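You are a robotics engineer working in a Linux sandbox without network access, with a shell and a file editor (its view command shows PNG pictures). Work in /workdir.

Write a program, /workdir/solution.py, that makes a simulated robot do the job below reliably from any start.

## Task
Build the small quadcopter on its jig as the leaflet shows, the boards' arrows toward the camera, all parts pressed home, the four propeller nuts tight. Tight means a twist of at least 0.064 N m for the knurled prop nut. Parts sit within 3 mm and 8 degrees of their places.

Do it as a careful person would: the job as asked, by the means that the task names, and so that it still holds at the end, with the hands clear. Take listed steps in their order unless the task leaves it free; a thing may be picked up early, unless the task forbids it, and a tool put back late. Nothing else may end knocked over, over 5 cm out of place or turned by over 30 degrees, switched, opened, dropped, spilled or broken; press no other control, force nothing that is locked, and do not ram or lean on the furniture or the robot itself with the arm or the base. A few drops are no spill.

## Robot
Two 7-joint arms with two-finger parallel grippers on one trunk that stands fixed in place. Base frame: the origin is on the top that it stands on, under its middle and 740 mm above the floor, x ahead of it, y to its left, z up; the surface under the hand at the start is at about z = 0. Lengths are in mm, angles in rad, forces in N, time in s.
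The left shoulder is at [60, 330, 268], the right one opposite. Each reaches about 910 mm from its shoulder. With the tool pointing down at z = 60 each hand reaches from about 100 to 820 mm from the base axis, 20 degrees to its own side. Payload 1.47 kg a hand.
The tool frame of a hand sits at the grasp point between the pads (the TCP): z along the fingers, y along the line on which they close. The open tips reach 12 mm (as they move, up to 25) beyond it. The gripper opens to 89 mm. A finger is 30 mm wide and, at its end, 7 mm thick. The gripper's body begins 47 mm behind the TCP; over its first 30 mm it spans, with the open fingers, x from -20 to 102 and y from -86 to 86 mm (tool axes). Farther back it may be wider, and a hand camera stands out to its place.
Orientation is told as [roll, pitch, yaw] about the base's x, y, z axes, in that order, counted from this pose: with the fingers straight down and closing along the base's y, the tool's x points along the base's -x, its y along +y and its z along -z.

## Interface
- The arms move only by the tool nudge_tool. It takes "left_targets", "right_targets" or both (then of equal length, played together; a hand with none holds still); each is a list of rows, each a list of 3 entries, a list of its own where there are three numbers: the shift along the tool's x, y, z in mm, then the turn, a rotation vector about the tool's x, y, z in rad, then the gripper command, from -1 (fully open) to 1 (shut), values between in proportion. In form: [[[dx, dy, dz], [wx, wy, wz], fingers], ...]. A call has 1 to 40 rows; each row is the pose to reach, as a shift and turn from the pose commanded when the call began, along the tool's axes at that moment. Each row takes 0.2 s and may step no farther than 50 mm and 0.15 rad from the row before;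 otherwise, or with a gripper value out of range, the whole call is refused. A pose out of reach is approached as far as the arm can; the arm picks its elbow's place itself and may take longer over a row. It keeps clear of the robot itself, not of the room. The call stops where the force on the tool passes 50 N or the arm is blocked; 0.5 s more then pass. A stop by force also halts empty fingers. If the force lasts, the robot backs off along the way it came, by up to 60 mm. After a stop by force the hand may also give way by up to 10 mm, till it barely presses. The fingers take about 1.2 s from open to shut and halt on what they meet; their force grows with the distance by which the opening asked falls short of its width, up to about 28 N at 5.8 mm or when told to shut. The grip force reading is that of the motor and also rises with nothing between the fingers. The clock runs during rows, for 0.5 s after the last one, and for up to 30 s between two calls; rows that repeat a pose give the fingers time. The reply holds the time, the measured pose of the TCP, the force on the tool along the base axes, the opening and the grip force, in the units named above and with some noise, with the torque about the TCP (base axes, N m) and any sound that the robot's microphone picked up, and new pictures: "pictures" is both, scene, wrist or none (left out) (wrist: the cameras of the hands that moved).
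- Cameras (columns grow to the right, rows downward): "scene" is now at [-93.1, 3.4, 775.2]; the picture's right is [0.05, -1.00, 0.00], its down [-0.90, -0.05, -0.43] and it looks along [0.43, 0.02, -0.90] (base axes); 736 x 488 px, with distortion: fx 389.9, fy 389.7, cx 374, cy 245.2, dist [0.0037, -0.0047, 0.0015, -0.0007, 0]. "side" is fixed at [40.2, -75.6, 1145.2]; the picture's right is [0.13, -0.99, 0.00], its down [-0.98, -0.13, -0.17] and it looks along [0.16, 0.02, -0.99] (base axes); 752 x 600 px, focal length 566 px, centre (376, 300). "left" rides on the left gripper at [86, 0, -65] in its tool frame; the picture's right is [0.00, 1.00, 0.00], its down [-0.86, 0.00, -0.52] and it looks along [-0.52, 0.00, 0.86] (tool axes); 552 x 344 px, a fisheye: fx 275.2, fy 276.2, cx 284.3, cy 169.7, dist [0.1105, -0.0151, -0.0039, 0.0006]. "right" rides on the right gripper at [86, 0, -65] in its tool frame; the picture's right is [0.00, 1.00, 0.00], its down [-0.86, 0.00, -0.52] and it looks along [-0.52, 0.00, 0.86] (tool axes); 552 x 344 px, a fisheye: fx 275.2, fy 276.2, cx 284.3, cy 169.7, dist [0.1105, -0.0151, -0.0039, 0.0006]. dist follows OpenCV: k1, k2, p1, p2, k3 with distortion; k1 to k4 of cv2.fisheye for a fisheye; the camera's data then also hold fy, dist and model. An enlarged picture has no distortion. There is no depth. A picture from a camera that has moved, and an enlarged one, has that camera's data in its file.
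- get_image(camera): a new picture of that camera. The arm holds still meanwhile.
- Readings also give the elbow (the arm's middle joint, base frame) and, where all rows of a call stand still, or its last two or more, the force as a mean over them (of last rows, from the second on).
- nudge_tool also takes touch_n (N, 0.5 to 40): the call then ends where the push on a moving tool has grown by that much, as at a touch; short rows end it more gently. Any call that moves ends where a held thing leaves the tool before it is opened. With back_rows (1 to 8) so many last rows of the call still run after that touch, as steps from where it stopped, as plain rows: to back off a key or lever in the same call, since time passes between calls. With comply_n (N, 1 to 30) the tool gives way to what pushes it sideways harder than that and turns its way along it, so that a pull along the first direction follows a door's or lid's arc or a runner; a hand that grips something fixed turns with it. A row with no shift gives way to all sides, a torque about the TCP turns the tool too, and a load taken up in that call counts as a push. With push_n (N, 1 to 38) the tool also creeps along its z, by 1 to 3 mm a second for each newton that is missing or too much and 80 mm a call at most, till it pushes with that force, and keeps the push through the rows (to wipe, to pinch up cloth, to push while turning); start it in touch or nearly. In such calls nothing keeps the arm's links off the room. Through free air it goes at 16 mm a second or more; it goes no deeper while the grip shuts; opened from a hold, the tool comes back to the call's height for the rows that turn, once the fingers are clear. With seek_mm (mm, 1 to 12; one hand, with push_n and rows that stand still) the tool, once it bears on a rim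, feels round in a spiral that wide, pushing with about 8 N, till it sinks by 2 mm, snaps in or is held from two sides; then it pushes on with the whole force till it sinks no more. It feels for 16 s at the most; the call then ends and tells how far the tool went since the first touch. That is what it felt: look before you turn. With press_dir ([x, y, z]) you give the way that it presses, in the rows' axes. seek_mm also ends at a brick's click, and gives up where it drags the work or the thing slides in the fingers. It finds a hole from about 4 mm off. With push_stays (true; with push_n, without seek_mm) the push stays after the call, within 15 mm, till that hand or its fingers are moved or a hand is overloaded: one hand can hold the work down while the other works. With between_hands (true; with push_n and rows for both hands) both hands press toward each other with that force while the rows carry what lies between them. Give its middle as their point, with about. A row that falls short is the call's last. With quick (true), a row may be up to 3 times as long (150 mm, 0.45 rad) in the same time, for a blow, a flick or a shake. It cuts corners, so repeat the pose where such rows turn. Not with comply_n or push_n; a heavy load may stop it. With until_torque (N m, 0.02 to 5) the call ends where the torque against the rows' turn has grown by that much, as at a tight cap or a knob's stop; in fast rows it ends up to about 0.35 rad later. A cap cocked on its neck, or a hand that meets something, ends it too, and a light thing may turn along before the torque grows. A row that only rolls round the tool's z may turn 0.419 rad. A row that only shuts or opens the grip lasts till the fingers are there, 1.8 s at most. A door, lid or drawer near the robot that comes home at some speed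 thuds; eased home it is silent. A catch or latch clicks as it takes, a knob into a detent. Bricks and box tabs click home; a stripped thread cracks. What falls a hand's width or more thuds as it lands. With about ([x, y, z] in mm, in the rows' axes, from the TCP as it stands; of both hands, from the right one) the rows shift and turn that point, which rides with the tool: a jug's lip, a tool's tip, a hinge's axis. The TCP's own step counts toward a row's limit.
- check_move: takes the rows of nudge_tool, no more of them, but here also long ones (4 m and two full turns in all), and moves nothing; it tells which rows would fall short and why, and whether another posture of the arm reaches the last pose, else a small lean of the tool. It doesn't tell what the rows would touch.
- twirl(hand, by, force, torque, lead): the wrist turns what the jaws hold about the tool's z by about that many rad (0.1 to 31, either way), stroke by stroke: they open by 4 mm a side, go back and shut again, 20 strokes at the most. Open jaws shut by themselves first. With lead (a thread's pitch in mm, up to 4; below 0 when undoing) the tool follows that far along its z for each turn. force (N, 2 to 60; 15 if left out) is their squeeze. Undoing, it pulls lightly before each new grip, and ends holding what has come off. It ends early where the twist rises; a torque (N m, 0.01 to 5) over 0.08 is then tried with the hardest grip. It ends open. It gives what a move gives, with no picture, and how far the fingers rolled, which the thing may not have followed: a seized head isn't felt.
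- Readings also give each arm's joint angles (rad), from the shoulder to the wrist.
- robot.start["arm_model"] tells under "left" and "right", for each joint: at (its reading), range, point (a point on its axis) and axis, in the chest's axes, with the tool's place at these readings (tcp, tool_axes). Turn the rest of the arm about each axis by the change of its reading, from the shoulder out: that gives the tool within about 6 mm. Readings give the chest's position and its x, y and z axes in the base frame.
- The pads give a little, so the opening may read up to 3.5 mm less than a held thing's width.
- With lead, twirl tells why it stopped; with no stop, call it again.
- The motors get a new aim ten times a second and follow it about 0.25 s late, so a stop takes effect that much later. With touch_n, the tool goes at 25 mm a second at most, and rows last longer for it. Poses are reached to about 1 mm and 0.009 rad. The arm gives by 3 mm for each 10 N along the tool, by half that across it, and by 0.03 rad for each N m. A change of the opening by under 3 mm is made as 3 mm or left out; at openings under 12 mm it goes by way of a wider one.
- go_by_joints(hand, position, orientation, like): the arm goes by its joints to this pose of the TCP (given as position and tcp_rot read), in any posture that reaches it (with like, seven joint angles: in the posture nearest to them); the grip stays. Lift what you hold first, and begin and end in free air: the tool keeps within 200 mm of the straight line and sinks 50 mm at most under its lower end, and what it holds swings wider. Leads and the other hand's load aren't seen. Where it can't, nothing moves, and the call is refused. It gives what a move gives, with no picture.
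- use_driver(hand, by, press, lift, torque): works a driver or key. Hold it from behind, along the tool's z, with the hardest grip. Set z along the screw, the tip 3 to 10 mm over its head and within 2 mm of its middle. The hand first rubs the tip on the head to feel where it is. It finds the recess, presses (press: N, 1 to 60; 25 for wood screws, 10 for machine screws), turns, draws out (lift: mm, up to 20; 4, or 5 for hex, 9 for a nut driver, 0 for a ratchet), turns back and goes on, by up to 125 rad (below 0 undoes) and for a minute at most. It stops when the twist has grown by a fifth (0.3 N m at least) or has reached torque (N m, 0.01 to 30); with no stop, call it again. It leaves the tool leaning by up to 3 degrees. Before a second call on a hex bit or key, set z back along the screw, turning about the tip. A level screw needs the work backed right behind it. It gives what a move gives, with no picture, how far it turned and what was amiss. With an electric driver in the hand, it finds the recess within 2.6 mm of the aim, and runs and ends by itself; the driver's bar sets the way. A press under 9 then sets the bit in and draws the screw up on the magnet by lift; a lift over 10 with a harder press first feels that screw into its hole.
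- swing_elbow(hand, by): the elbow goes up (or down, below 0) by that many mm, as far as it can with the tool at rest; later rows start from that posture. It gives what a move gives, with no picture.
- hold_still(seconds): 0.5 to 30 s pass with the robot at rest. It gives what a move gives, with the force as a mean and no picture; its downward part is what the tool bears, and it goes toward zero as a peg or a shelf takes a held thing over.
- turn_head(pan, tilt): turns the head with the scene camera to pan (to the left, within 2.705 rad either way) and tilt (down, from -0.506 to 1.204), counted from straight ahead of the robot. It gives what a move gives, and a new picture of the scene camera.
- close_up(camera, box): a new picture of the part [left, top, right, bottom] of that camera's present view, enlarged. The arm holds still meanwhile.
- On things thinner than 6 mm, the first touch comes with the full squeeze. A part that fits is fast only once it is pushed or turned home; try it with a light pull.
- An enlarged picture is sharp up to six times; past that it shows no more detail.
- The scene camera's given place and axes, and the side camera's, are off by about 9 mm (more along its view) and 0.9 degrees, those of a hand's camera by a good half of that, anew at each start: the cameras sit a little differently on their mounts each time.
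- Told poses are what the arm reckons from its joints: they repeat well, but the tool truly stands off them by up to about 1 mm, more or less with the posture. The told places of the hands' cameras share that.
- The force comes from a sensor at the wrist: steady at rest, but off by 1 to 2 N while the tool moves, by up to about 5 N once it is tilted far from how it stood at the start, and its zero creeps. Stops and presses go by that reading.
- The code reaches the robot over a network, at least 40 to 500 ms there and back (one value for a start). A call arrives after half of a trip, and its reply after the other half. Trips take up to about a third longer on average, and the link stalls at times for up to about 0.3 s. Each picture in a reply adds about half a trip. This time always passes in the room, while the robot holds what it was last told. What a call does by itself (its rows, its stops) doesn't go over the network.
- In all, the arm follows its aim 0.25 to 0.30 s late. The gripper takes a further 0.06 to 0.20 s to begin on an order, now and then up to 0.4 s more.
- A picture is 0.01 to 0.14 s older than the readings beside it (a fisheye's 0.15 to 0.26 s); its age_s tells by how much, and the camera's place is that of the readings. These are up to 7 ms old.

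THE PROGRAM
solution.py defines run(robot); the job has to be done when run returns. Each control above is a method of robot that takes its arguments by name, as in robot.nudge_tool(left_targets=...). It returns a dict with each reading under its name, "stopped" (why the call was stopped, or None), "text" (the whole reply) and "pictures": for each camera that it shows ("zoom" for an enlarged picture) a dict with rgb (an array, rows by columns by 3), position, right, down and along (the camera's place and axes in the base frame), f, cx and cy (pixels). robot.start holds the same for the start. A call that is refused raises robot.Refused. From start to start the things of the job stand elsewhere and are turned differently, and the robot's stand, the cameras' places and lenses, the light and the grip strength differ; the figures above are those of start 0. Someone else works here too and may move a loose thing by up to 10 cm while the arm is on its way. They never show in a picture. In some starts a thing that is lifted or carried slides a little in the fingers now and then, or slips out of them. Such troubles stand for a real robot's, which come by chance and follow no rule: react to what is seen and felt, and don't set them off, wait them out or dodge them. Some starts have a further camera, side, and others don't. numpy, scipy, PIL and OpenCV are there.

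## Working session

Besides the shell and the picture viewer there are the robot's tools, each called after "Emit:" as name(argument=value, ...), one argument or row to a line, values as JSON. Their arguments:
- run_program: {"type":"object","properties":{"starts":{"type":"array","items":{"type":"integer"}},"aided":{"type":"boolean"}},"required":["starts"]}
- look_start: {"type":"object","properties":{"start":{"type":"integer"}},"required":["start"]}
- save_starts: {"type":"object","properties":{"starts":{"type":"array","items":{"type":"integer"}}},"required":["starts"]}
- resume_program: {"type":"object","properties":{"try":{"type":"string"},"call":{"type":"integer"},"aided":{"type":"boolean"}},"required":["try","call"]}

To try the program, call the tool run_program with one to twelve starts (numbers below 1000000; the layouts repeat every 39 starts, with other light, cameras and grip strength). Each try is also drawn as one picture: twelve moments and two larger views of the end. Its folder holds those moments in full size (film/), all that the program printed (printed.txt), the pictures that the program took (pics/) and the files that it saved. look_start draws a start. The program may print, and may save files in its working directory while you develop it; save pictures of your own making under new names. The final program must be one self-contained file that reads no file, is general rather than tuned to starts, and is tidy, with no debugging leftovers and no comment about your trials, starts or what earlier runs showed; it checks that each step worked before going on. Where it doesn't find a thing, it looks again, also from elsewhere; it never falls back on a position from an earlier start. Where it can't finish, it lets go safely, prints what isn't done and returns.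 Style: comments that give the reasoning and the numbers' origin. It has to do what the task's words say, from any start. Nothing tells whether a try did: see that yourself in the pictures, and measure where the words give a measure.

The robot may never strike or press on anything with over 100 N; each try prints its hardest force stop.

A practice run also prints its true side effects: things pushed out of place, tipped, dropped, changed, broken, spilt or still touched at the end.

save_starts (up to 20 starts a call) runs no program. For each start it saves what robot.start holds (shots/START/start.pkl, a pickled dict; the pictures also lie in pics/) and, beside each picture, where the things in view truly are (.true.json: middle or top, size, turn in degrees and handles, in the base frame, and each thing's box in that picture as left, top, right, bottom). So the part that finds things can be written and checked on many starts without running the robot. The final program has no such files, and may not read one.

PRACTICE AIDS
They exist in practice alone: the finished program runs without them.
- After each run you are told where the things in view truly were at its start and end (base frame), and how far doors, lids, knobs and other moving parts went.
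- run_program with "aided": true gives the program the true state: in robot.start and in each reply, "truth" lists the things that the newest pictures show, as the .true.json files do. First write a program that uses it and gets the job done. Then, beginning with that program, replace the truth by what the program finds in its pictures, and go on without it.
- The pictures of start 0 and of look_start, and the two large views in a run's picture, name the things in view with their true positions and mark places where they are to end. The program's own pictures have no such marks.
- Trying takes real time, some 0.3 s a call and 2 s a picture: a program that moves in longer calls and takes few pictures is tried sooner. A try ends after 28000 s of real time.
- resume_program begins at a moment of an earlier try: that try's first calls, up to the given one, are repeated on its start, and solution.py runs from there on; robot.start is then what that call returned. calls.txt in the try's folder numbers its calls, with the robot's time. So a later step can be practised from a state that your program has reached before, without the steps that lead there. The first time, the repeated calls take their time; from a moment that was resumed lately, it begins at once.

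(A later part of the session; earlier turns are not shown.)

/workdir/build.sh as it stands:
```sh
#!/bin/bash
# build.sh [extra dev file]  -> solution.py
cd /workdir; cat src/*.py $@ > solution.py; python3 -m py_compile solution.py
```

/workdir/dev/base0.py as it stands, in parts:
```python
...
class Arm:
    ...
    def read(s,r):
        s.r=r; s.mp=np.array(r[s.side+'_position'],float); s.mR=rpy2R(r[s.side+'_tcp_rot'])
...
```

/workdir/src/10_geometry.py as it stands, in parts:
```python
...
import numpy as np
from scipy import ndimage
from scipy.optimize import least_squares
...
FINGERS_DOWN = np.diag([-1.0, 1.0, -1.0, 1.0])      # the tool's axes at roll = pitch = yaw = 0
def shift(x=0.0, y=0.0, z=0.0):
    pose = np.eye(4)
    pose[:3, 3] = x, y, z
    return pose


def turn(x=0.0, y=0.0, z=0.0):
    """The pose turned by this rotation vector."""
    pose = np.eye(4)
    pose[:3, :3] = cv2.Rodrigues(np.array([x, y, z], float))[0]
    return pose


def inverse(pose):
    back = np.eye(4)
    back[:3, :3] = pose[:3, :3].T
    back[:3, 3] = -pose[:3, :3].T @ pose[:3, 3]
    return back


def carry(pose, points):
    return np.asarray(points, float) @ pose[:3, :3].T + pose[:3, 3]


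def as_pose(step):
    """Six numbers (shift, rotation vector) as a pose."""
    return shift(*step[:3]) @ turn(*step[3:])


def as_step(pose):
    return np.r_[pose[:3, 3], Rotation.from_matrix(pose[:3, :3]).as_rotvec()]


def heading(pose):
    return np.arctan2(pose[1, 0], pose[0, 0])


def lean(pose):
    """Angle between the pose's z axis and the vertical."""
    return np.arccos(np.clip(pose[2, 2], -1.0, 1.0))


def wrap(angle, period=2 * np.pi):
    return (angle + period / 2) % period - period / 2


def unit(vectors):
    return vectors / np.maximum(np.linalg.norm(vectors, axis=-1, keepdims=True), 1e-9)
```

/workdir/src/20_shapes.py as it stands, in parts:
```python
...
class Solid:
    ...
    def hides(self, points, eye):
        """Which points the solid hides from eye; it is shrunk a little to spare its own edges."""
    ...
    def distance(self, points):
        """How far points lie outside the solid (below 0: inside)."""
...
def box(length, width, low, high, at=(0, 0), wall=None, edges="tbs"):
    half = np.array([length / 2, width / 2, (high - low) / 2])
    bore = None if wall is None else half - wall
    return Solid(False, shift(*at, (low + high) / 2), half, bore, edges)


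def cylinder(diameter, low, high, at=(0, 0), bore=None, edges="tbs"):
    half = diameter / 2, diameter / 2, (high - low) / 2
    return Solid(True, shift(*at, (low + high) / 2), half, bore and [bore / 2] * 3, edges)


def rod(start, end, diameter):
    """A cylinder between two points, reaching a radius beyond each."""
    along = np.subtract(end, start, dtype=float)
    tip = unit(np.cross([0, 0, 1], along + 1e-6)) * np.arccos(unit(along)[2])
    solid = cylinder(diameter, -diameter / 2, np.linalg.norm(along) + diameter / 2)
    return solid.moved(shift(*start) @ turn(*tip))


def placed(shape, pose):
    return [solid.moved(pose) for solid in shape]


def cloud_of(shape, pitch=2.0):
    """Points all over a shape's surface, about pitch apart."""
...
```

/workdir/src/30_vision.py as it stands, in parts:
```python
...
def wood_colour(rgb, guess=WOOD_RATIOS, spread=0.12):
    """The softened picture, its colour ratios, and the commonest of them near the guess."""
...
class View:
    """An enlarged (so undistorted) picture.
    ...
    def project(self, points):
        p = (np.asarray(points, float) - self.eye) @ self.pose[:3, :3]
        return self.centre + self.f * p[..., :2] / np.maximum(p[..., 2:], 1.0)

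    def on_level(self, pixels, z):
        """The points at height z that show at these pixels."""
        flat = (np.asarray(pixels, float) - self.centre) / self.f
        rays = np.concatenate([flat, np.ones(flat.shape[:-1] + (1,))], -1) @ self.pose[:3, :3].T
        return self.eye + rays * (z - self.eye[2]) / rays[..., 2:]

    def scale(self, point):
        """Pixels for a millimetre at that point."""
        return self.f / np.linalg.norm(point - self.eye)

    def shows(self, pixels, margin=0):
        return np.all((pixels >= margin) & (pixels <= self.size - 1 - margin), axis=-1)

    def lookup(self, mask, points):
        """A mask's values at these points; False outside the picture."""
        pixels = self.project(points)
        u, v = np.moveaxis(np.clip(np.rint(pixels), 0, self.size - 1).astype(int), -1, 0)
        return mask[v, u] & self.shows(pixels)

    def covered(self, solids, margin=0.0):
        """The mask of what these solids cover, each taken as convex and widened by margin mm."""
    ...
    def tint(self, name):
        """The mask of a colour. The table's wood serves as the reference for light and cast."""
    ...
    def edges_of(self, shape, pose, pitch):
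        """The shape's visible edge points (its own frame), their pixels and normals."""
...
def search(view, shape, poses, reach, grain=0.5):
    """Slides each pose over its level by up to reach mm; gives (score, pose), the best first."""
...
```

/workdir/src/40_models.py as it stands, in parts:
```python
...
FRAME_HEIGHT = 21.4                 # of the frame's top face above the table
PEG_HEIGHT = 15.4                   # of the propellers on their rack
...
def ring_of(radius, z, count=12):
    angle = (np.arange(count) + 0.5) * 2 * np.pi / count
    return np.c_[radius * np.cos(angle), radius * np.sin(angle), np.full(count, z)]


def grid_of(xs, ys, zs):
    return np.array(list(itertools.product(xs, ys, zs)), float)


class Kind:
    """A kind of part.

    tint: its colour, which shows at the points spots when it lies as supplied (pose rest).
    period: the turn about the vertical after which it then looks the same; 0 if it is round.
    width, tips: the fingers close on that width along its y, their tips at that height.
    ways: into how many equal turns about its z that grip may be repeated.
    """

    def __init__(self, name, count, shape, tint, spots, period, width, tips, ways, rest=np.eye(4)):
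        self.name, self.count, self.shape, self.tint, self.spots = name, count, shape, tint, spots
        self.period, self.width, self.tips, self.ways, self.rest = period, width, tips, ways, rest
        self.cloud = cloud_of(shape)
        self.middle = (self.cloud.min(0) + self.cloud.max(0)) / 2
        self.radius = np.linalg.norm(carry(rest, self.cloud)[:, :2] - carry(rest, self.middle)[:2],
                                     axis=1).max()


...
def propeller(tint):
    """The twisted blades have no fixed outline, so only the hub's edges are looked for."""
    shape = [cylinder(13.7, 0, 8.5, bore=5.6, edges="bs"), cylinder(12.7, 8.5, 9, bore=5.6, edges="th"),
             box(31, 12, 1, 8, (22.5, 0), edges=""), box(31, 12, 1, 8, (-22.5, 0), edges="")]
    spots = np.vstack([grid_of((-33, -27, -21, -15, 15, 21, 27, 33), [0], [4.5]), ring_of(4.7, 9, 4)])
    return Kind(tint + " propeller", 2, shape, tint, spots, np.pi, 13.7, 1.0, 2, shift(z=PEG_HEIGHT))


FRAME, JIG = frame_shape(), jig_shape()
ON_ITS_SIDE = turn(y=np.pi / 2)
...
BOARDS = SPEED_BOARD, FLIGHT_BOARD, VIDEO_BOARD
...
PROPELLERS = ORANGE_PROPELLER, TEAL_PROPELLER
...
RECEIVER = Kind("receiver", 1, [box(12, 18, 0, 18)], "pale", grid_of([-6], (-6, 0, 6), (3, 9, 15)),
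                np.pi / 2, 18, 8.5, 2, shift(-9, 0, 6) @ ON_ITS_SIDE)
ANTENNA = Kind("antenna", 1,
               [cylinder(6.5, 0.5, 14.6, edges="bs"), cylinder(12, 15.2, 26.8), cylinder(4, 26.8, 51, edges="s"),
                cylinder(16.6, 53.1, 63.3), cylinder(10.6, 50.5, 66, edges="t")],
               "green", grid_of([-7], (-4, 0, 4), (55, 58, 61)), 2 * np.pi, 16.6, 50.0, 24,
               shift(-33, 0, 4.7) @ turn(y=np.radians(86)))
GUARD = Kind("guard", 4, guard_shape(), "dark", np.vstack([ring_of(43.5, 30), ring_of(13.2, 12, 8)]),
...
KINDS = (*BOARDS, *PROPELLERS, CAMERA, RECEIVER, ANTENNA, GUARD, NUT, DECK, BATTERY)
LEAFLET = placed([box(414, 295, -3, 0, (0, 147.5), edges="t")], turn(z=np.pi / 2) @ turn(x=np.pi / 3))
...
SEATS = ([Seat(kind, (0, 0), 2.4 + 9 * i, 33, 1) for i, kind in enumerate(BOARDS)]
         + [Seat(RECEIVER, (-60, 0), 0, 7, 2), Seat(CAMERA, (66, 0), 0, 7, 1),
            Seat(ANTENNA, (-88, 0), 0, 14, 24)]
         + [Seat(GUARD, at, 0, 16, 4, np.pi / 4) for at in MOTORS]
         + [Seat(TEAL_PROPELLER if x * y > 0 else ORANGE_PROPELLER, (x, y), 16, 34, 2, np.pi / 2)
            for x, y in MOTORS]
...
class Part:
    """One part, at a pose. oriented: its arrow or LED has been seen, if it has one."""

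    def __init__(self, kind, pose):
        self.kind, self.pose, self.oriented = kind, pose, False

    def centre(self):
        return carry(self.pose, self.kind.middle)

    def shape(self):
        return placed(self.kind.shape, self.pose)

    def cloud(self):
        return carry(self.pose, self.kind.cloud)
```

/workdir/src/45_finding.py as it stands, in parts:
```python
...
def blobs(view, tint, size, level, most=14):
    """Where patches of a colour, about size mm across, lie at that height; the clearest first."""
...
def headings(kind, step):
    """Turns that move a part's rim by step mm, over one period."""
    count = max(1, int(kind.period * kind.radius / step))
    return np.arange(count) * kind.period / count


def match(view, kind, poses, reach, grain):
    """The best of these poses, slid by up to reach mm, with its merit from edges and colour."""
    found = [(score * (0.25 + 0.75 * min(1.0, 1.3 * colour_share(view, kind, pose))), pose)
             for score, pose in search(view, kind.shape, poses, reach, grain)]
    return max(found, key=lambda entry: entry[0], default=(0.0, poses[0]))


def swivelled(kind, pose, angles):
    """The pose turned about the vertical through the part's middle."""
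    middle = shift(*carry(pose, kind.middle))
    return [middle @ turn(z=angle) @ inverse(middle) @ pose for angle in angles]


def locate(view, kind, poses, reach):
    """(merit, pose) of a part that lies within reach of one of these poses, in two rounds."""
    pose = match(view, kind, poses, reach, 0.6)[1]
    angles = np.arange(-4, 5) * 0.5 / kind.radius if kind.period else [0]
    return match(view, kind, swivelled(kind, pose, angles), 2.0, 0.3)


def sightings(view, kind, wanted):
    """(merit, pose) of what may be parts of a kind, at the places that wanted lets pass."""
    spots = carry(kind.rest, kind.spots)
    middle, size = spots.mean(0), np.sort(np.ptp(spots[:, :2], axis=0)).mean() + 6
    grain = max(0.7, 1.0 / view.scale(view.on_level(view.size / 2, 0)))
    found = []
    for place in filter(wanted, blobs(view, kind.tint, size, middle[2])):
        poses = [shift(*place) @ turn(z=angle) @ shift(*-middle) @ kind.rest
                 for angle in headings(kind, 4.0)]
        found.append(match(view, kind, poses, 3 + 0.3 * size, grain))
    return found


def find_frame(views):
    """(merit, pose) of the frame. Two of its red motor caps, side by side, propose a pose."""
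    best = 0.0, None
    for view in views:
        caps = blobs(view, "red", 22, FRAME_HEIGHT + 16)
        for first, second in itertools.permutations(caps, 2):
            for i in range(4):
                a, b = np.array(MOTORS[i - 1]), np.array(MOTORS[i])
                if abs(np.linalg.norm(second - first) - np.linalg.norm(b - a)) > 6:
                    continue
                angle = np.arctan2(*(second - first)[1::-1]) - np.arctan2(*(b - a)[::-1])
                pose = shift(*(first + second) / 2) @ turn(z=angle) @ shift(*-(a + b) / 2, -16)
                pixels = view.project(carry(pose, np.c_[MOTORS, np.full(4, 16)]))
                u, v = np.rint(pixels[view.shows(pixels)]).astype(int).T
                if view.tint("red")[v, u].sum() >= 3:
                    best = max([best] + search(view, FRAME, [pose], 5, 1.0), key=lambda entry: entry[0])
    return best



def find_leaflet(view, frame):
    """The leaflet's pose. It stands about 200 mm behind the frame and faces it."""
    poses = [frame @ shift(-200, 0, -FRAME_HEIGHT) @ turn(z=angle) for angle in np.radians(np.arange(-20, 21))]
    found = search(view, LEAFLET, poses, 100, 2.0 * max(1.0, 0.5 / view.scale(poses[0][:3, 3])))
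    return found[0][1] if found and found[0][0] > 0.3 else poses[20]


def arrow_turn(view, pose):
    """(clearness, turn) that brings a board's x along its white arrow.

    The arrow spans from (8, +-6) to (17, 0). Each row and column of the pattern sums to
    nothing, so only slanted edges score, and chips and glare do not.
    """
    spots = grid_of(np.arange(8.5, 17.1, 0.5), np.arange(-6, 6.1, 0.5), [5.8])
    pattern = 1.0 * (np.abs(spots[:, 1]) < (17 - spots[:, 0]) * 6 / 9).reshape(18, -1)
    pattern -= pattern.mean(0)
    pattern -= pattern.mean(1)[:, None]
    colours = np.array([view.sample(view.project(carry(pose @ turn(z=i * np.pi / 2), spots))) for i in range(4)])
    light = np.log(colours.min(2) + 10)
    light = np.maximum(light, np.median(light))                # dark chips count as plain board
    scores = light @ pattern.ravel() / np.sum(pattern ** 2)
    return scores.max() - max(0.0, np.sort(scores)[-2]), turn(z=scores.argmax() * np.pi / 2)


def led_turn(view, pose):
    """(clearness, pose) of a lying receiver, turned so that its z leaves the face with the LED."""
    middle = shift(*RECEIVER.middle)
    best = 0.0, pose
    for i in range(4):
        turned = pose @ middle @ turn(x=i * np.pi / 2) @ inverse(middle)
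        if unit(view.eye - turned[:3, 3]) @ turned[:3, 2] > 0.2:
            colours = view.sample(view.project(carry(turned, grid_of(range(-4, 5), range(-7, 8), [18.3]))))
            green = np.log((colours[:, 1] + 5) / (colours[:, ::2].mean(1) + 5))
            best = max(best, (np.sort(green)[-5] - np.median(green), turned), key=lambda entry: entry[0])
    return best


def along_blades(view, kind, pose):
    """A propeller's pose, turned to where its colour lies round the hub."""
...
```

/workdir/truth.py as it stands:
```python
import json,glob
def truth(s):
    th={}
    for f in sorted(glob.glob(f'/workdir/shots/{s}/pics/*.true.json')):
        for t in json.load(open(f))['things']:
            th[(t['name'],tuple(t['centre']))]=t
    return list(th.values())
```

```bash
cd /workdir && cat > src/50_arm.py <<'EOF'
# ---------------------------------------------------------------------------------------------
# The arms.
# ---------------------------------------------------------------------------------------------

FULL_OPENING = 89.0
FINGER_HALF_WIDTH = 16.0
HAND_CAMERA = shift(86, 0, -65)                     # its place in the tool frame
HAND_CAMERA_AXIS = np.array([-0.517, 0.0, 0.856])


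class Trouble(Exception):
    """A step did not go as planned and has to be tried anew."""


def tip_reach(opening):
    """How far the tips reach beyond the TCP; measured by touching the table."""
    return np.interp(opening, [0, 16, 28, 40, 55, 70, 89], [24.3, 25.2, 25.1, 24.2, 22.4, 18.7, 12.2])


def finger_shape(opening, closed=None):
    """The fingers with their links, and the room they pass in closing; measured in pictures."""
    closed = opening if closed is None else closed
    tip, shape = tip_reach(closed), []
    for side in (1, -1):
        for width, thickness, back, front in ((32, 7, 41, 0), (20, 13.7, 48, 10.5)):
            inner, outer = closed / 2, opening / 2 + thickness
            shape.append(box(width, outer - inner, tip - back, tip - front, (0, side * (inner + outer) / 2)))
        shape.append(rod((0, side * (opening / 2 + 10), tip - 51), (0, side * (opening / 2 + 43), tip - 70), 14))
    return shape


@functools.lru_cache(None)
def hand_model(opening, closed):
    """The hand up to the wrist, as solids and as points."""
    fingers = finger_shape(opening, closed)
    body = [box(55, 104, -100, -47, (3.5, 0)), box(76, 104, -155, -100), box(26, 60, -121, -82, (-46, 0)),
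            box(76, 34, -100, -64, (69, 0)), cylinder(96, -290, -155)]
    return fingers + body, np.vstack([cloud_of(fingers, 5), cloud_of(body, 16)])


class Kinematics:
    """The arm model that the robot tells, used to choose postures."""

    def __init__(self, model, chest):
        self.at, self.limits = np.array(model["at"]), np.array(model["range"])
        self.points = np.array(model["point"]) + chest
        self.axes = unit(np.array(model["axis"]))
        self.tool = shift(*(np.array(model["tcp"]) + chest))
        self.tool[:3, :3] = Rotation.from_matrix(np.array(model["tool_axes"]).T).as_matrix()
        self.base = self.points[0] * [1, 1, 0]

    def forward(self, q):
        """The tool's pose, and a point on each joint's axis with that axis."""
        chain, points, axes = np.eye(4), [], []
        for point, axis, angle in zip(self.points, self.axes, q - self.at):
            points.append(chain[:3, :3] @ point + chain[:3, 3])
            axes.append(chain[:3, :3] @ axis)
            joint = turn(*(axis * angle))
            joint[:3, 3] = point - joint[:3, :3] @ point
            chain = chain @ joint
        return chain @ self.tool, np.array(points), np.array(axes)

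    def _solve(self, pose, swivel):
        """Joint angles for a pose with the elbow up and the third joint at swivel, or None."""
        x, y, _ = pose[:3, 3] - 200 * pose[:3, 2] - self.base
        q = np.array([np.arctan2(y, x) * self.axes[0, 2] - swivel, 0.2, swivel, 2.1, 0, 1.0, 0])
        q[6] = as_step(inverse(self.forward(q)[0]) @ pose)[5] * np.sign(self.axes[6] @ self.tool[:3, 2])
        free = [0, 1, 3, 4, 5, 6]
        for _ in range(30):
            now, points, axes = self.forward(q)
            error = np.r_[(pose - now)[:3, 3] / 300, cv2.Rodrigues(pose[:3, :3] @ now[:3, :3].T)[0].ravel()]
            if np.abs(error).max() < 2e-3:
                q[[0, 4, 6]] = wrap(q[[0, 4, 6]])
                return q
            slopes = np.vstack([np.cross(axes, now[:3, 3] - points).T / 300, axes.T])[:, free]
            step = slopes.T @ np.linalg.solve(slopes @ slopes.T + 1e-4 * np.eye(6), error)
            q[free] += step / max(1.0, np.abs(step).max() / 0.4)
        return None

    def posture(self, pose):
        """Joint angles for a pose, off the joints' ends and with a bent elbow, or None.

        Near the base the elbow folds fully; swinging it aside gains some room there.
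        """
        spare = np.array([0.1, 0.1, 0.1, 0.01, 0.1, 0.1, 0.2])
        for swivel in (0.0, 0.4, -0.4, 0.8, -0.8):
            q = self._solve(pose, swivel)
            if q is None or q[3] < 0.75 or abs(q[6]) > self.limits[6, 1] - spare[6]:
                return None
            if np.all(q > self.limits[:, 0] + spare) and np.all(q < self.limits[:, 1] - spare):
                return q
        return None


class Arm:
    """One arm with its gripper and hand camera."""

    def __init__(self, robot, side):
        self.robot, self.side = robot, side
        self.kin = Kinematics(robot.start["arm_model"][side], np.array(robot.start["chest position"]))
        self.lens = robot.start["pictures"][side]
        self.mount = np.eye(4)              # error of the told camera, in the tool frame
        self.frame = None                   # the frame's pose as this arm measures it
        self.wood = WOOD_RATIOS
        self.note(robot.start)
        self.aim = self.pose                # the commanded pose, which rows count from
        self.opening = self.width           # the commanded opening

    def note(self, reply):
        self.reply = reply
        self.pose = shift(*reply[self.side + "_position"])
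        self.pose[:3, :3] = Rotation.from_euler("xyz", reply[self.side + "_tcp_rot"]).as_matrix()
        self.pose = self.pose @ FINGERS_DOWN
        self.q = np.array(reply[self.side + "_joint angles"])
        self.width = reply[self.side + "_grip_width"]
        self.force = np.array(reply[self.side + "_ft_force"])
        return reply

    def _rows(self, poses, pace):
        """Rows along straight lines through the poses, at most pace mm and 0.14 rad apart."""
        rows, last, back = [], self.aim, inverse(self.aim)
        grip = float(np.clip(1 - 2 * self.opening / FULL_OPENING, -1, 1))
        for pose in poses:
            step = as_step(inverse(last) @ pose)
            count = int(max(1, np.ceil(np.linalg.norm(step[:3]) / pace), np.ceil(np.linalg.norm(step[3:]) / 0.14)))
            count = min(count, 40 // len(poses))
            for i in range(1, count + 1):
                row = as_step(back @ last @ as_pose(step * i / count))
                rows.append([row[:3].tolist(), row[3:].tolist(), grip])
            last = pose
        return {self.side + "_targets": rows}

    def can_glide(self, pose):
        return "fall short" not in self.robot.check_move(**self._rows([pose], 1000))["text"]

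    def _arrived(self, pose):
        reached = not self.reply["stopped"] and np.linalg.norm((self.pose - pose)[:3, 3]) < 4.0
        self.aim = pose if reached else self.pose
        return reached

    def glide(self, *poses, opening=None, pace=45.0, **options):
        """Moves in straight lines. Tells whether the last pose was reached."""
        if opening is not None:
            self.opening = opening
        self.note(self.robot.nudge_tool(**self._rows(poses, pace), **options))
        return self._arrived(poses[-1])

    def set_opening(self, opening):
        self.glide(self.aim, opening=opening)
        return self.width

    def swing(self, pose, q):
        """Goes by the joints into posture q. Tells whether it got there."""
        angles = Rotation.from_matrix((pose @ FINGERS_DOWN)[:3, :3]).as_euler("xyz")
        try:
            self.note(self.robot.go_by_joints(hand=self.side, position=pose[:3, 3].tolist(),
                                              orientation=angles.tolist(), like=q.tolist()))
        except self.robot.Refused:
            return False
        return self._arrived(pose)

    def photo(self, point, radius):
        """An enlarged picture from the hand camera of what lies within radius of a point."""
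        lens = self.lens
        ray = carry(inverse(self.pose @ self.mount @ HAND_CAMERA), point)
        ray = np.array([ray[1], ray @ np.cross(HAND_CAMERA_AXIS, [0, 1, 0]), ray @ HAND_CAMERA_AXIS])
        angle = np.arctan2(np.hypot(*ray[:2]), ray[2])
        bent = angle * (1 + sum(k * angle ** (2 * i + 2) for i, k in enumerate(lens["dist"])))
        middle = np.array([lens["cx"], lens["cy"]]) + lens["f"] * bent * unit(ray[:2])
        size = np.array(lens["rgb"].shape[1::-1])
        half = np.clip(lens["f"] * np.arctan(radius / np.linalg.norm(ray)), 26, size[1] / 2 - 1)
        middle = np.clip(middle, half, size - half)
        reply = self.robot.close_up(camera=self.side, box=np.r_[middle - half, middle + half].tolist())
        return reply["pictures"]["zoom"]

    def view(self, point, radius):
        """The same as a View, with the camera's error taken out and the fingers as screens."""
        return View(self.photo(point, radius), self.pose @ self.mount @ inverse(self.pose),
                    placed(finger_shape(self.width + 1), self.pose), self.wood)


EOF
cat > src/55_room.py <<'EOF'
# ---------------------------------------------------------------------------------------------
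# What stands where, and how near a hand would come to it.
# ---------------------------------------------------------------------------------------------

TALLEST_LOOSE = 32          # a guard
TALLEST_NEAR = 100          # the boxes by the leaflet (80) and the finished quadcopter (88)
TALLEST_FAR = 285           # the leaflets of the neighbouring places (260)
COMPASS = ring_of(1, 0, 16)


class Room:
    def __init__(self, frame, leaflet, bases):
        self.frame = frame
        self.loose = []                     # Parts on the table
        self.mounted = []                   # Parts on the frame, in the frame's own axes
        self.rack = []                      # solids under the propellers that were seen on pegs
        self.tall = placed(LEAFLET, leaflet) + [box(60, 44, 0, 330)]
        for base in bases:
            self.tall += [cylinder(130, 0, 200, base[:2]), cylinder(200, 200, 340, base[:2])]
        self.fixed_cloud = cloud_of(FRAME + JIG)
        self.extent = (carry(frame, self.fixed_cloud) @ COMPASS.T).max(0)
        self.overviews, self.last_sight = [], None

    def add(self, part):
        self.loose.append(part)
        self.extent = np.maximum(self.extent, COMPASS @ part.centre())
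        if part.kind in PROPELLERS and part.pose[2, 3] > PEG_HEIGHT - 3:
            self.rack.append(cylinder(92, 0, 8.5, part.pose[:2, 3]))

    def assembly(self):
        """The frame with what is mounted, in its own axes."""
        return FRAME + [solid for part in self.mounted for solid in part.shape()]

    def cloud_near(self, point, without=()):
        """Points on all low things that a hand at this point could meet."""
        clouds = [carry(self.frame, cloud) for cloud in [self.fixed_cloud] + [p.cloud() for p in self.mounted]]
        clouds += [part.cloud() for part in self.loose if part not in without]
        clouds += [cloud_of([solid], 5) for solid in self.rack]
        points = np.vstack(clouds + [point + [0, 0, -1000]])
        reach = np.hypot(*(points - point)[:, :2].T)
        return points[reach < 60 + 2.5 * np.abs(points[:, 2])]

    def sight(self, view):
        """A view with the mask of where it shows bare table or something known."""
        known = placed(self.assembly() + JIG, self.frame) + self.rack + self.tall[:1]
        known += [solid for part in self.loose for solid in part.shape()]
        bare = cv2.morphologyEx(view.tint("wood").astype(np.uint8), cv2.MORPH_CLOSE, np.ones((5, 5))) > 0
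        return view, (bare | view.covered(known, 3)), view.covered(view.screens, 2)

    def seen_free(self, points):
        """Which points a camera has looked through. For low ones the newest sight decides."""
        free = np.zeros(len(points), bool)
        for view, clear, _ in self.overviews:
            free |= view.lookup(clear, points)
        if self.last_sight:
            view, clear, hidden = self.last_sight
            free &= ~view.lookup(~hidden, points) | (points[:, 2] > TALLEST_LOOSE)
            free |= view.lookup(clear & ~hidden, points)
        return free

    def outside(self, points):
        """Which points lie well beyond the place where the kit is laid out."""
        return (points @ COMPASS.T - self.extent).max(1) > 150

    def gap_to_tall(self, points):
        return min(solid.distance(points).min() for solid in self.tall)

    def risk(self, tool, opening, closed, cloud):
        """What it costs to have the hand at this pose among the points of cloud; inf: it would hit."""
        solids, points = hand_model(opening, closed)
        points, cloud = carry(tool, points), carry(inverse(tool), cloud)
        near = np.inf
        for solid in solids:
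            close = cloud[np.abs(cloud[:, 2] - solid.pose[2, 3]) < np.linalg.norm(solid.half) + 10]
            near = min(near, solid.distance(close).min(initial=np.inf))
            if near < 0.6:
                return np.inf
        far = self.gap_to_tall(points)
        if far < 6:
            return np.inf
        doubtful = points[points[:, 2] < np.where(self.outside(points), TALLEST_FAR, TALLEST_NEAR - 12)]
        return 10 * np.exp(-near / 2.5) + 10 * np.exp(-far / 15) + 0.1 * np.sum(~self.seen_free(doubtful))

    def aloft(self, points):
        """Whether these points of a hand and its load are in free air."""
        beyond = points[self.outside(points) & (points[:, 2] < TALLEST_FAR)]
        return points[:, 2].min() > TALLEST_NEAR - 8 and self.gap_to_tall(points) > 6 and self.seen_free(beyond).all()


EOF
```

```text
(no output)
```

```bash
cd /workdir && python3 - <<'EOF'
p='src/55_room.py'; s=open(p).read()
s=s.replace('''        near = np.inf
        for solid in solids:''','''        near = np.inf
        if points[:, 2].min() < 0:
            return np.inf
        for solid in solids:''')
open(p,'w').write(s)

p='src/40_models.py'; s=open(p).read()
s=s.replace('''    tint: its colour, which shows at the points spots when it lies as supplied (pose rest).
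    period: the turn about the vertical after which it then looks the same; 0 if it is round.''','''    tint: its colour, which shows at the points spots when it lies in one of the poses rests.
    period: the turn about the vertical after which it then looks the same; 0 if it is round.''')
s=s.replace("width, tips, ways, rest=np.eye(4)):","width, tips, ways, rests=(np.eye(4),)):")
s=s.replace("self.ways, self.rest = period, width, tips, ways, rest","self.ways, self.rests = period, width, tips, ways, rests")
s=s.replace('''        self.radius = np.linalg.norm(carry(rest, self.cloud)[:, :2] - carry(rest, self.middle)[:2],
                                     axis=1).max()''','''        self.radius = np.hypot(*((self.cloud - self.middle) @ rests[0][:2, :3].T).T).max()''')
s=s.replace("13.7, 1.0, 2, shift(z=PEG_HEIGHT))","13.7, 1.0, 2, [shift(z=PEG_HEIGHT), np.eye(4)])")
s=s.replace("2, shift(-9, 0, 6) @ ON_ITS_SIDE)","2, [shift(z=6) @ ON_ITS_SIDE])")
s=s.replace("shift(-33, 0, 4.7) @ turn(y=np.radians(86)))","[shift(z=z) @ turn(y=np.radians(angle)) for z, angle in ((4.6, 86), (3.4, 75), (13, 94), (13, 86))])")
s=s.replace('''    """One part, at a pose. oriented: its arrow or LED has been seen, if it has one."""

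    def __init__(self, kind, pose):
        self.kind, self.pose, self.oriented = kind, pose, False''','''    """One part, at a pose; merit tells how well it matched there."""

    def __init__(self, kind, pose, merit=1.0):
        self.kind, self.pose, self.merit = kind, pose, merit''')
s=s.replace('''"green", grid_of([-7], (-4, 0, 4), (55, 58, 61))''','''"green", grid_of([-7], (-4, 0, 4), (55, 58, 61))''')
open(p,'w').write(s)

p='src/45_finding.py'; s=open(p).read()
a=s.index('def sightings'); b=s.index('def find_frame')
s=s[:a]+'''def sightings(view, kind, wanted):
    """Parts of a kind that a view may show, at the places that wanted lets pass."""
    grain = max(0.7, 1.0 / view.scale(view.on_level(view.size / 2, 0)))
    found = []
    for rest in kind.rests:
        spots = carry(rest, kind.spots)
        middle, size = spots.mean(0), np.sort(np.ptp(spots[:, :2], axis=0)).mean() + 6
        for place in filter(wanted, blobs(view, kind.tint, size, middle[2])):
            poses = [shift(*place) @ turn(z=angle) @ shift(*-middle) @ rest for angle in headings(kind, 4.0)]
            merit, pose = match(view, kind, poses, 3 + 0.3 * size, grain)
            # The first rest is the usual one; another has to fit clearly better.
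            found.append(Part(kind, pose, merit if rest is kind.rests[0] else 0.9 * merit))
    return found


'''+s[b:]
open(p,'w').write(s)
EOF
cat > src/60_seeing.py <<'EOF'
# ---------------------------------------------------------------------------------------------
# Getting about and looking.
# ---------------------------------------------------------------------------------------------

LEAST_MERIT = 0.3           # true parts match with 0.4 to 0.9, chance likenesses with up to 0.25
LOOK_HEIGHT = 135           # of the TCP for a look from above


class Bench:
    """The two arms at the table: moves them through free air and keeps the Room up to date."""

    def __init__(self, robot):
        self.robot = robot
        self.arms = [Arm(robot, "left"), Arm(robot, "right")]
        self.active = None                  # the arm that is not parked
        self.room = None
        self.scene_correction, self.scene_wood = np.eye(4), WOOD_RATIOS

    # Moving

    @staticmethod
    def parking(arm):
        """A pose high up beside the robot, out of the head's sight and the other arm's way."""
        side = np.sign(arm.kin.base[1])
        return shift(*(arm.kin.base + [-34, 430 * side, 400])) @ turn(z=0.05 * side) @ FINGERS_DOWN

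    def use(self, arm):
        """Makes this the working arm (or none) and parks the other."""
        if self.active not in (None, arm):
            self.travel(self.active, self.parking(self.active))
        self.active = arm

    @staticmethod
    def hand_points(arm, load=None):
        points = hand_model(round(arm.opening / 10 + 0.49) * 10, 20)[1][::2]
        return points if load is None else np.vstack([points, load[::4]])

    def lifted(self, arm, tool, load=None):
        """The pose above this one at which hand and load (points in the tool frame) are aloft."""
        lowest = carry(tool, self.hand_points(arm, load))[:, 2].min()
        return shift(z=max(0.0, TALLEST_NEAR + 3 - lowest)) @ tool

    def travel(self, arm, goal, load=None):
        """Brings the hand to a pose in free air, by way of higher poses where that is needed."""
        start = self.lifted(arm, arm.aim, load)
        if start[2, 3] > arm.aim[2, 3] + 6:
            arm.glide(start, pace=30)
        step = np.abs(as_step(inverse(arm.aim) @ goal))
        if step[:3].max() < 70 and step[3:].max() < 0.3 and arm.glide(goal):
            return
        points = self.hand_points(arm, load)

        def clear(first, second):
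            return all(self.room.aloft(carry(arm.kin.forward(first + share * (second - first))[0], points))
                       for share in np.linspace(0.06, 0.94, 12))

        routes = [[goal]]
        for height in (190, 260, 340, 410):
            over = [shift(z=max(0.0, height - pose[2, 3])) @ pose for pose in (arm.aim, goal)]
            routes += [[over[1], goal], [over[0], goal], over + [goal]]
        for route in routes:
            postures = [arm.q] + [arm.kin.posture(pose) for pose in route]
            if all(q is not None for q in postures) and all(map(clear, postures, postures[1:])):
                if all(map(arm.swing, route, postures[1:])):
                    return
        raise Trouble(f"the {arm.side} arm finds no way")

    def arm_cost(self, arm, tool):
        """Changing arms and long turns take time; the ends of the reach are awkward."""
        reach = np.hypot(*(tool[:3, 3] - arm.kin.base)[:2])
        cost = max(0, 250 - reach) / 20 + max(0, reach - 620) / 25
        return cost + (0.3 * abs(wrap(heading(tool) - heading(arm.aim))) if arm is self.active else 4)

    def look_down_on(self, point, dislike=lambda direction, slant: 0.0, height=LOOK_HEIGHT):
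        """Brings a hand camera over a point and gives its arm.

        dislike rates the direction from the point to the camera and how slanted the sight is.
        """
        options = []
        for arm, yaw, back in itertools.product(self.arms, np.arange(16) * np.pi / 8, (0, 60, -50, 125)):
            tool = shift(point[0], point[1], height) @ turn(z=yaw) @ FINGERS_DOWN @ shift(back)
            slant = np.arctan2(86 + back, height + 65)
            options.append((self.arm_cost(arm, tool) + abs(back) / 40 + dislike(yaw + np.pi, slant), arm, tool))
        for _, arm, tool in sorted(options, key=lambda option: option[0]):
            eye = carry(tool, HAND_CAMERA[:3, 3])
            if (self.room.aloft(carry(tool, self.hand_points(arm))) and arm.kin.posture(tool) is not None
                    and not any(solid.hides(np.array([point]), eye)[0] for solid in self.room.tall)):
                self.use(arm)
                self.calibrate(arm)
                self.travel(arm, tool)
                return arm
        raise Trouble("no hand camera gets there")

    # The first look round

    def scene_zoom(self, low, high):
        size = self.robot.start["pictures"]["scene"]["rgb"].shape[1::-1]
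        corners = np.clip([low, high], 0, size)
        return self.robot.close_up(camera="scene", box=corners.ravel().tolist())["pictures"]["zoom"]

    def scene_tiles(self, points, count):
        """count by count overlapping enlargements of where the head sees these points."""
        pixels = self.head_view.project(points)
        low, high = np.clip([pixels.min(0), pixels.max(0)], 0, self.head_view.size)
        step = (high - low) / (count + 0.25)
        return [self.scene_zoom(low + step * index, low + step * np.add(index, 1.25))
                for index in itertools.product(range(count), repeat=2)]

    def spot_frame(self):
        """Finds the frame with the head's camera, turning the head if need be; gives pose and picture."""
        pan, tilt = self.robot.start["head pan, tilt"]
        for more_pan, more_tilt in ((0, 0), (0, -0.25), (0.6, -0.1), (-0.6, -0.1)):
            picture = self.robot.turn_head(pan=pan + more_pan, tilt=tilt + more_tilt)["pictures"]["scene"]
            self.scene_wood = wood_colour(picture["rgb"])[2]
            self.head_view = View(picture, wood=self.scene_wood)
            doubled = dict(picture, rgb=cv2.resize(picture["rgb"], None, fx=2, fy=2, interpolation=cv2.INTER_CUBIC),
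                           **{key: 2 * picture[key] for key in ("f", "cx", "cy")})
            rough = find_frame([View(doubled, wood=self.scene_wood)])[1]
            if rough is not None:
                picture, = self.scene_tiles(carry(rough, ring_of(140, 0)), 1)
                merit, frame = find_frame([View(picture, wood=self.scene_wood)])
                if merit > LEAST_MERIT:
                    return frame, picture
        raise Trouble("the frame is not to be seen")

    def survey(self):
        """Finds the frame, the leaflet and the parts."""
        for arm in self.arms:
            # The hands start high up, so they can swing aside at once.
            arm.swing(self.parking(arm), arm.kin.posture(self.parking(arm)))
        rough, picture = self.spot_frame()
        self.room = Room(rough, find_leaflet(self.head_view, rough), [arm.kin.base for arm in self.arms])
        tiles = self.scene_tiles(self.table_points(), 3)
        self.room.overviews = [self.room.sight(self.head_view)]
        self.use(min(self.arms, key=lambda arm: self.arm_cost(arm, rough)))
        self.calibrate(self.active)
        # The frame as the hand measured it tells how the head's camera is off.
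        view = View(picture)
        seen = refine([view], FRAME, self.room.frame, (6, 6, 9, 0.012, 0.012, 0.012), view.pose, rough,
                      (3, 2, 1.5, 1, 1, 0.7)).pose
        self.scene_correction = self.room.frame @ inverse(seen)
        self.take_in_scene(tiles)

    def table_points(self):
        """Points all over the part of the table where the kit may lie."""
        return carry(self.room.frame, grid_of(range(-280, 341, 20), range(-480, 561, 20), [-FRAME_HEIGHT]))

    def calibrate(self, arm):
        """Finds how the hand's camera sits, and the frame, from four pictures with the hand turned."""
        if arm.frame is not None:
            return
        frame, shape, shots = self.room.frame, self.room.assembly(), []
        away = np.arctan2(*(frame[:3, 3] - arm.kin.base)[1::-1])
        for angle, aside in ((-2.3, 35), (-0.8, -35), (0.8, 35), (2.3, -35)):
            for nearer in (0, 50, 100):
                tool = (shift(frame[0, 3], frame[1, 3], 160) @ turn(z=away) @ shift(-nearer, aside)
                        @ turn(z=angle + np.pi) @ FINGERS_DOWN)
                if arm.kin.posture(tool) is not None:
                    self.travel(arm, tool)
                    shots.append((arm.pose, arm.photo(frame[:3, 3], 120)))
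                    break
        arm.wood = np.median([wood_colour(picture["rgb"])[2] for _, picture in shots], axis=0)
        arm.mount, arm.frame = hand_eye(shots, shape, frame)
        self.room.frame = arm.frame

    # Keeping track of the loose parts

    def on_table(self, point):
        x, y, _ = carry(inverse(self.room.frame), point)
        return -330 < x < 400 and abs(y) < 620 and not (abs(x) < 100 and abs(y) < 92)

    def take_in(self, views, kinds):
        """Looks for these kinds in the views, and forgets parts that are not where they were."""
        room = self.room
        shown = [(part, view) for part in room.loose for view in views
                 if view.shows(view.project(part.cloud()[::20]), 6).all()
                 and not view.lookup(view.covered(view.screens), part.cloud()[::20]).any()]
        found = [Part(part.kind, *locate(view, part.kind, swivelled(part.kind, part.pose, (-0.1, 0, 0.1)), 12)[::-1])
                 for part, view in shown]
        room.loose = [part for part in room.loose if all(part is not other for other, _ in shown)]
        for kind in set(kinds) | {part.kind for part in found if part.merit < 0.5}:
            found += [part for view in views for part in sightings(view, kind, self.on_table)]
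        for part in sorted(found, key=lambda part: -part.merit):
            if part.merit > LEAST_MERIT and not any(overlap(part, other) for other in room.loose):
                room.add(part)

    def take_in_scene(self, tiles):
        views = [View(picture, self.scene_correction, wood=self.scene_wood) for picture in tiles]
        self.take_in(views, KINDS)
        self.room.overviews = [self.room.sight(view) for view in views]

    def look_round(self, arm, point, radius, kinds):
        view = arm.view(point, radius)
        self.take_in([view], kinds)
        self.room.last_sight = self.room.sight(view)

    def find(self, kind):
        """A loose part of this kind. If none is known, looks where the table has not been seen bare."""
        points = self.table_points()
        unseen = points[~self.room.seen_free(points) & ~self.room.outside(points)]
        for attempt in itertools.count():
            parts = [part for part in self.room.loose if part.kind is kind]
            if parts:
                return min(parts, key=lambda part: self.arm_cost(self.active or self.arms[0], part.pose)
                           - 10 * min(part.merit, 0.5))
            if attempt == 0:
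                self.use(None)
                self.take_in_scene(self.scene_tiles(points, 3))
                continue
            if not len(unseen):
                raise Trouble(f"no {kind.name} is to be seen")
            near = np.linalg.norm(unseen[:, None] - unseen, axis=2) < 100
            spot = near.sum(1).argmax()
            try:
                self.look_round(self.look_down_on(unseen[spot], height=220), unseen[spot], 135, KINDS)
            except Trouble:
                pass
            unseen = unseen[~near[spot]]

    def examine(self, part):
        """Measures a loose part and its surroundings from close by; gives it as it is now."""
        kind, place = part.kind, part.centre()
        arm = self.look_down_on(place, self.dislike_for(part, []))
        self.look_round(arm, place, 110, [kind])
        parts = [other for other in self.room.loose
                 if other.kind is kind and np.linalg.norm(other.centre() - place) < 25]
        if not parts:
            raise Trouble(f"the {kind.name} is not where it was")
        part, views = parts[0], []
        for _ in range(4):
            views.append(arm.view(part.centre(), kind.radius + 10))
            if measure(part, views):
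                return part
            arm = self.look_down_on(part.centre(), self.dislike_for(part, views))
        self.room.loose.remove(part)
        raise Trouble(f"the {kind.name} cannot be made out")

    @staticmethod
    def dislike_for(part, views):
        """Another look should come from another side; the receiver's LED shows in a slanted one."""
        earlier = [np.arctan2(*(view.eye - part.centre())[1::-1]) for view in views]
        face = np.arctan2(part.pose[1, 1], part.pose[0, 1])

        def dislike(direction, slant):
            cost = sum(4 * np.cos(direction - other) for other in earlier)
            if part.kind is RECEIVER and lean(part.pose) > 1:
                cost += 4 * abs(np.cos(2 * (direction - face))) + 10 * abs(slant - 0.65)
            return cost
        return dislike


EOF
cat >> src/45_finding.py <<'EOF'
def overlap(first, second):
    """Whether two sightings claim the same spot. The antenna alone may lie on another part."""
    if np.linalg.norm(first.centre() - second.centre()) > first.kind.radius + second.kind.radius:
        return False
    if (first.kind is ANTENNA) != (second.kind is ANTENNA):
        return False
    for one, other in ((first, second), (second, first)):
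        footprint = cv2.convexHull(other.cloud()[:, :2].astype(np.float32))
        if cv2.pointPolygonTest(footprint, tuple(one.centre()[:2]), True) > -4:
            return True
    return False


def measure(part, views):
    """Refines a loose part's pose from close views. Tells whether it is known well enough now."""
    kind, view = part.kind, views[-1]
    if kind is ANTENNA:
        # It may lie with an end on something; two views tell its height and slope.
        head = kind.spots.mean(0)
        level = shift(*carry(part.pose, head)) @ turn(z=np.arctan2(part.pose[1, 2], part.pose[0, 2]))
        fits = []
        for rest in kind.rests:
            start = level @ shift(*-carry(rest, head)[:2], -level[2, 3]) @ rest
            pose = locate(view, kind, swivelled(kind, start, np.arange(-3, 4) * 0.07), 10)[1]
            fits.append(refine(views, kind.shape, pose, (0.5, 3, 3, 0.05, 0.08, 0.001) * np.array([6, 1, 1, 1, 1, 1]),
                               pose @ shift(z=33), reaches=(3, 2, 1.5, 1, 0.6, 0.4)))
        fit = max(fits, key=lambda fit: fit.share)
        part.pose = fit.pose
        return len(views) > 1 and fit.share > 0.5
    pose = locate(view, kind, swivelled(kind, part.pose, np.arange(-2, 3) * 2.5 / kind.radius), 4)[1]
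    fit = refine([view], kind.shape, pose, (2, 2, 0.3, 0.003, 0.003, 0.05 if kind.period else 0.001))
    part.pose = fit.pose
    if fit.share < 0.55:
        return False
    if kind in PROPELLERS:
        part.pose = along_blades(view, kind, along_blades(view, kind, part.pose))
    if kind in BOARDS:
        clearness, quarter = arrow_turn(view, part.pose)
        part.pose = part.pose @ quarter
        return clearness > 0.15
    if kind is RECEIVER:
        clearness, part.pose = led_turn(view, part.pose)
        return clearness > 0.1
    return True


def hand_eye(shots, shape, frame):
    """The hand camera's error and the frame's pose that agree best with (tool pose, picture) shots."""
    def mount(error):
        return HAND_CAMERA @ as_pose(error) @ inverse(HAND_CAMERA)

    def mismatch(unknowns):
        pose = as_pose([*unknowns[6:9], 0, 0, unknowns[9]])
        # The camera is told to within about 4 mm and 0.01 rad; the table is the base's level.
        terms = [unknowns[:6] / [4, 4, 4, 0.01, 0.01, 0.01], [(unknowns[8] - FRAME_HEIGHT) / 0.2]]
        for tool, in_camera, weights in sights:
            seen = tool @ mount(unknowns[:6]) @ in_camera
            terms.append(weights @ np.r_[(seen - pose)[:3, 3], as_step(seen @ inverse(pose))[3:]])
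        return np.concatenate(terms)

    unknowns = np.r_[np.zeros(6), frame[:2, 3], FRAME_HEIGHT, heading(frame)]
    for reach, turns, lifts in ((35, range(-4, 5, 2), (-6, -2, 2, 6)), (4, (-1, 0, 1), (-2, 0, 2)), *[(0, (), ())] * 2):
        frame, sights = as_pose([*unknowns[6:9], 0, 0, unknowns[9]]), []
        for tool, picture in shots:
            camera = tool @ mount(unknowns[:6])
            view, start = View(picture, camera @ inverse(tool)), frame
            if reach:
                poses = [shift(z=z) @ frame @ turn(z=np.radians(angle)) for angle in turns for z in lifts]
                start = search(view, shape, poses, reach, 1.0 if reach > 10 else 0.5)[0][1]
            fit = refine([view], shape, start, (4, 4, 4, 0.02, 0.02, 0.03), reaches=(2, 1.5, 1, 0.7, 0.5, 0.5))
            if fit.share > 0.35:
                # The arm's own pose is good to about 0.4 mm and 0.002 rad.
                spread = np.linalg.inv(fit.info + 1e-6 * np.eye(6)) + np.diag([0.4] * 3 + [0.002] * 3) ** 2
                sights.append((tool, inverse(camera) @ fit.pose, np.linalg.inv(np.linalg.cholesky(spread))))
        unknowns = least_squares(mismatch, unknowns, loss="soft_l1", f_scale=2.0).x
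    if len(sights) < 3:
        raise Trouble("the frame cannot be measured")
    return mount(unknowns[:6]), as_pose([*unknowns[6:9], 0, 0, unknowns[9]])


EOF
cat > src/70_planning.py <<'EOF'
# ---------------------------------------------------------------------------------------------
# Choosing how to take a part and where to set it.
# ---------------------------------------------------------------------------------------------

MARGINS = (5.0, 0.0), (2.5, 3.0)    # room for each finger beside the part, and what it costs
RELEASE_MARGIN = 2.5
TIPPED = np.radians(12)             # a part stood up is let go this far from upright; it rights itself
BEARABLE_COST = 30                  # beyond it, a part is rather moved to a free spot first


def finger_pose(kind, x, z, tilt):
    """The tool's pose with the +x corner of its tips at (x, 0, z), tilted about y."""
    return shift(x, 0, z) @ turn(y=tilt) @ FINGERS_DOWN @ shift(FINGER_HALF_WIDTH, 0, -tip_reach(kind.width))


def upright_grips(kind, tilts=(0.0,)):
    """(cost, the tool's pose in the part's axes) for a part that stands as it is mounted."""
    grips = []
    for way, tilt, flip in itertools.product(range(kind.ways), tilts, (0, 1)):
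        if tilt == 0 and flip:
            continue
        # A tilted finger is centred on the part where it is widest, 5 mm above its low corner.
        corner = FINGER_HALF_WIDTH if tilt == 0 else 5 / np.tan(2 * tilt)
        for aside in ((0, -2.5, 2.5) if kind is RECEIVER and tilt == 0 else (0,)):
            grips.append((12 * tilt + 0.2 * abs(aside), turn(z=way * 2 * np.pi / kind.ways)
                          @ finger_pose(kind, corner + aside, kind.tips, tilt) @ turn(z=flip * np.pi)))
    return grips


def lying_grips(kind, slants):
    """The same for a part that lies on its +x side; slant is the tool's angle from the part's z."""
    grips = []
    for slant, flip in itertools.product(slants, (0, 1)):
        if kind is ANTENNA:
            depth, along = 7.4, 58.2 + (FINGER_HALF_WIDTH if slant > 1.5 else -7.4 / np.tan(2 * slant))
        else:
            # The tips' other corner has to clear the table when the part stands.
            depth = kind.cloud[:, 0].max() - 0.7
            along = (2 * FINGER_HALF_WIDTH * np.sin(slant - TIPPED) + 0.7) / np.cos(TIPPED)
            along = along if slant < 1.5 else kind.middle[2] + FINGER_HALF_WIDTH
        grips.append((5 * abs(slant - slants[0]), finger_pose(kind, depth, along, -slant) @ turn(z=flip * np.pi)))
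    return grips


class Move:
    """An arm takes a part with a grip and sets it at goal, which is on the seat if there is one."""

    def __init__(self, cost, arm, part, grip, margin, goal, seat):
        self.cost, self.arm, self.part, self.grip = cost, arm, part, grip
        self.margin, self.goal, self.seat = margin, goal, seat


class Planner:
    def __init__(self, bench):
        self.bench, self.room = bench, bench.room
        self.refused = []                   # (arm, tool pose) that the robot could not take

    def workable(self, arm, tool):
        for other, pose in self.refused:
            step = as_step(inverse(pose) @ tool)
            if other is arm and np.linalg.norm(step[:3]) < 12 and np.linalg.norm(step[3:]) < 0.3:
                return False
        return all(arm.kin.posture(pose) is not None for pose in (tool, self.bench.lifted(arm, tool)))

    def best_move(self, part, grips, goals, seat=None, without=()):
        """The cheapest move of a part to one of these poses, which lie at one place; or None."""
        kind, room = part.kind, self.room
        here, there = (room.cloud_near(carry(pose, kind.middle), [part, *without]) for pose in (part.pose, goals[0]))
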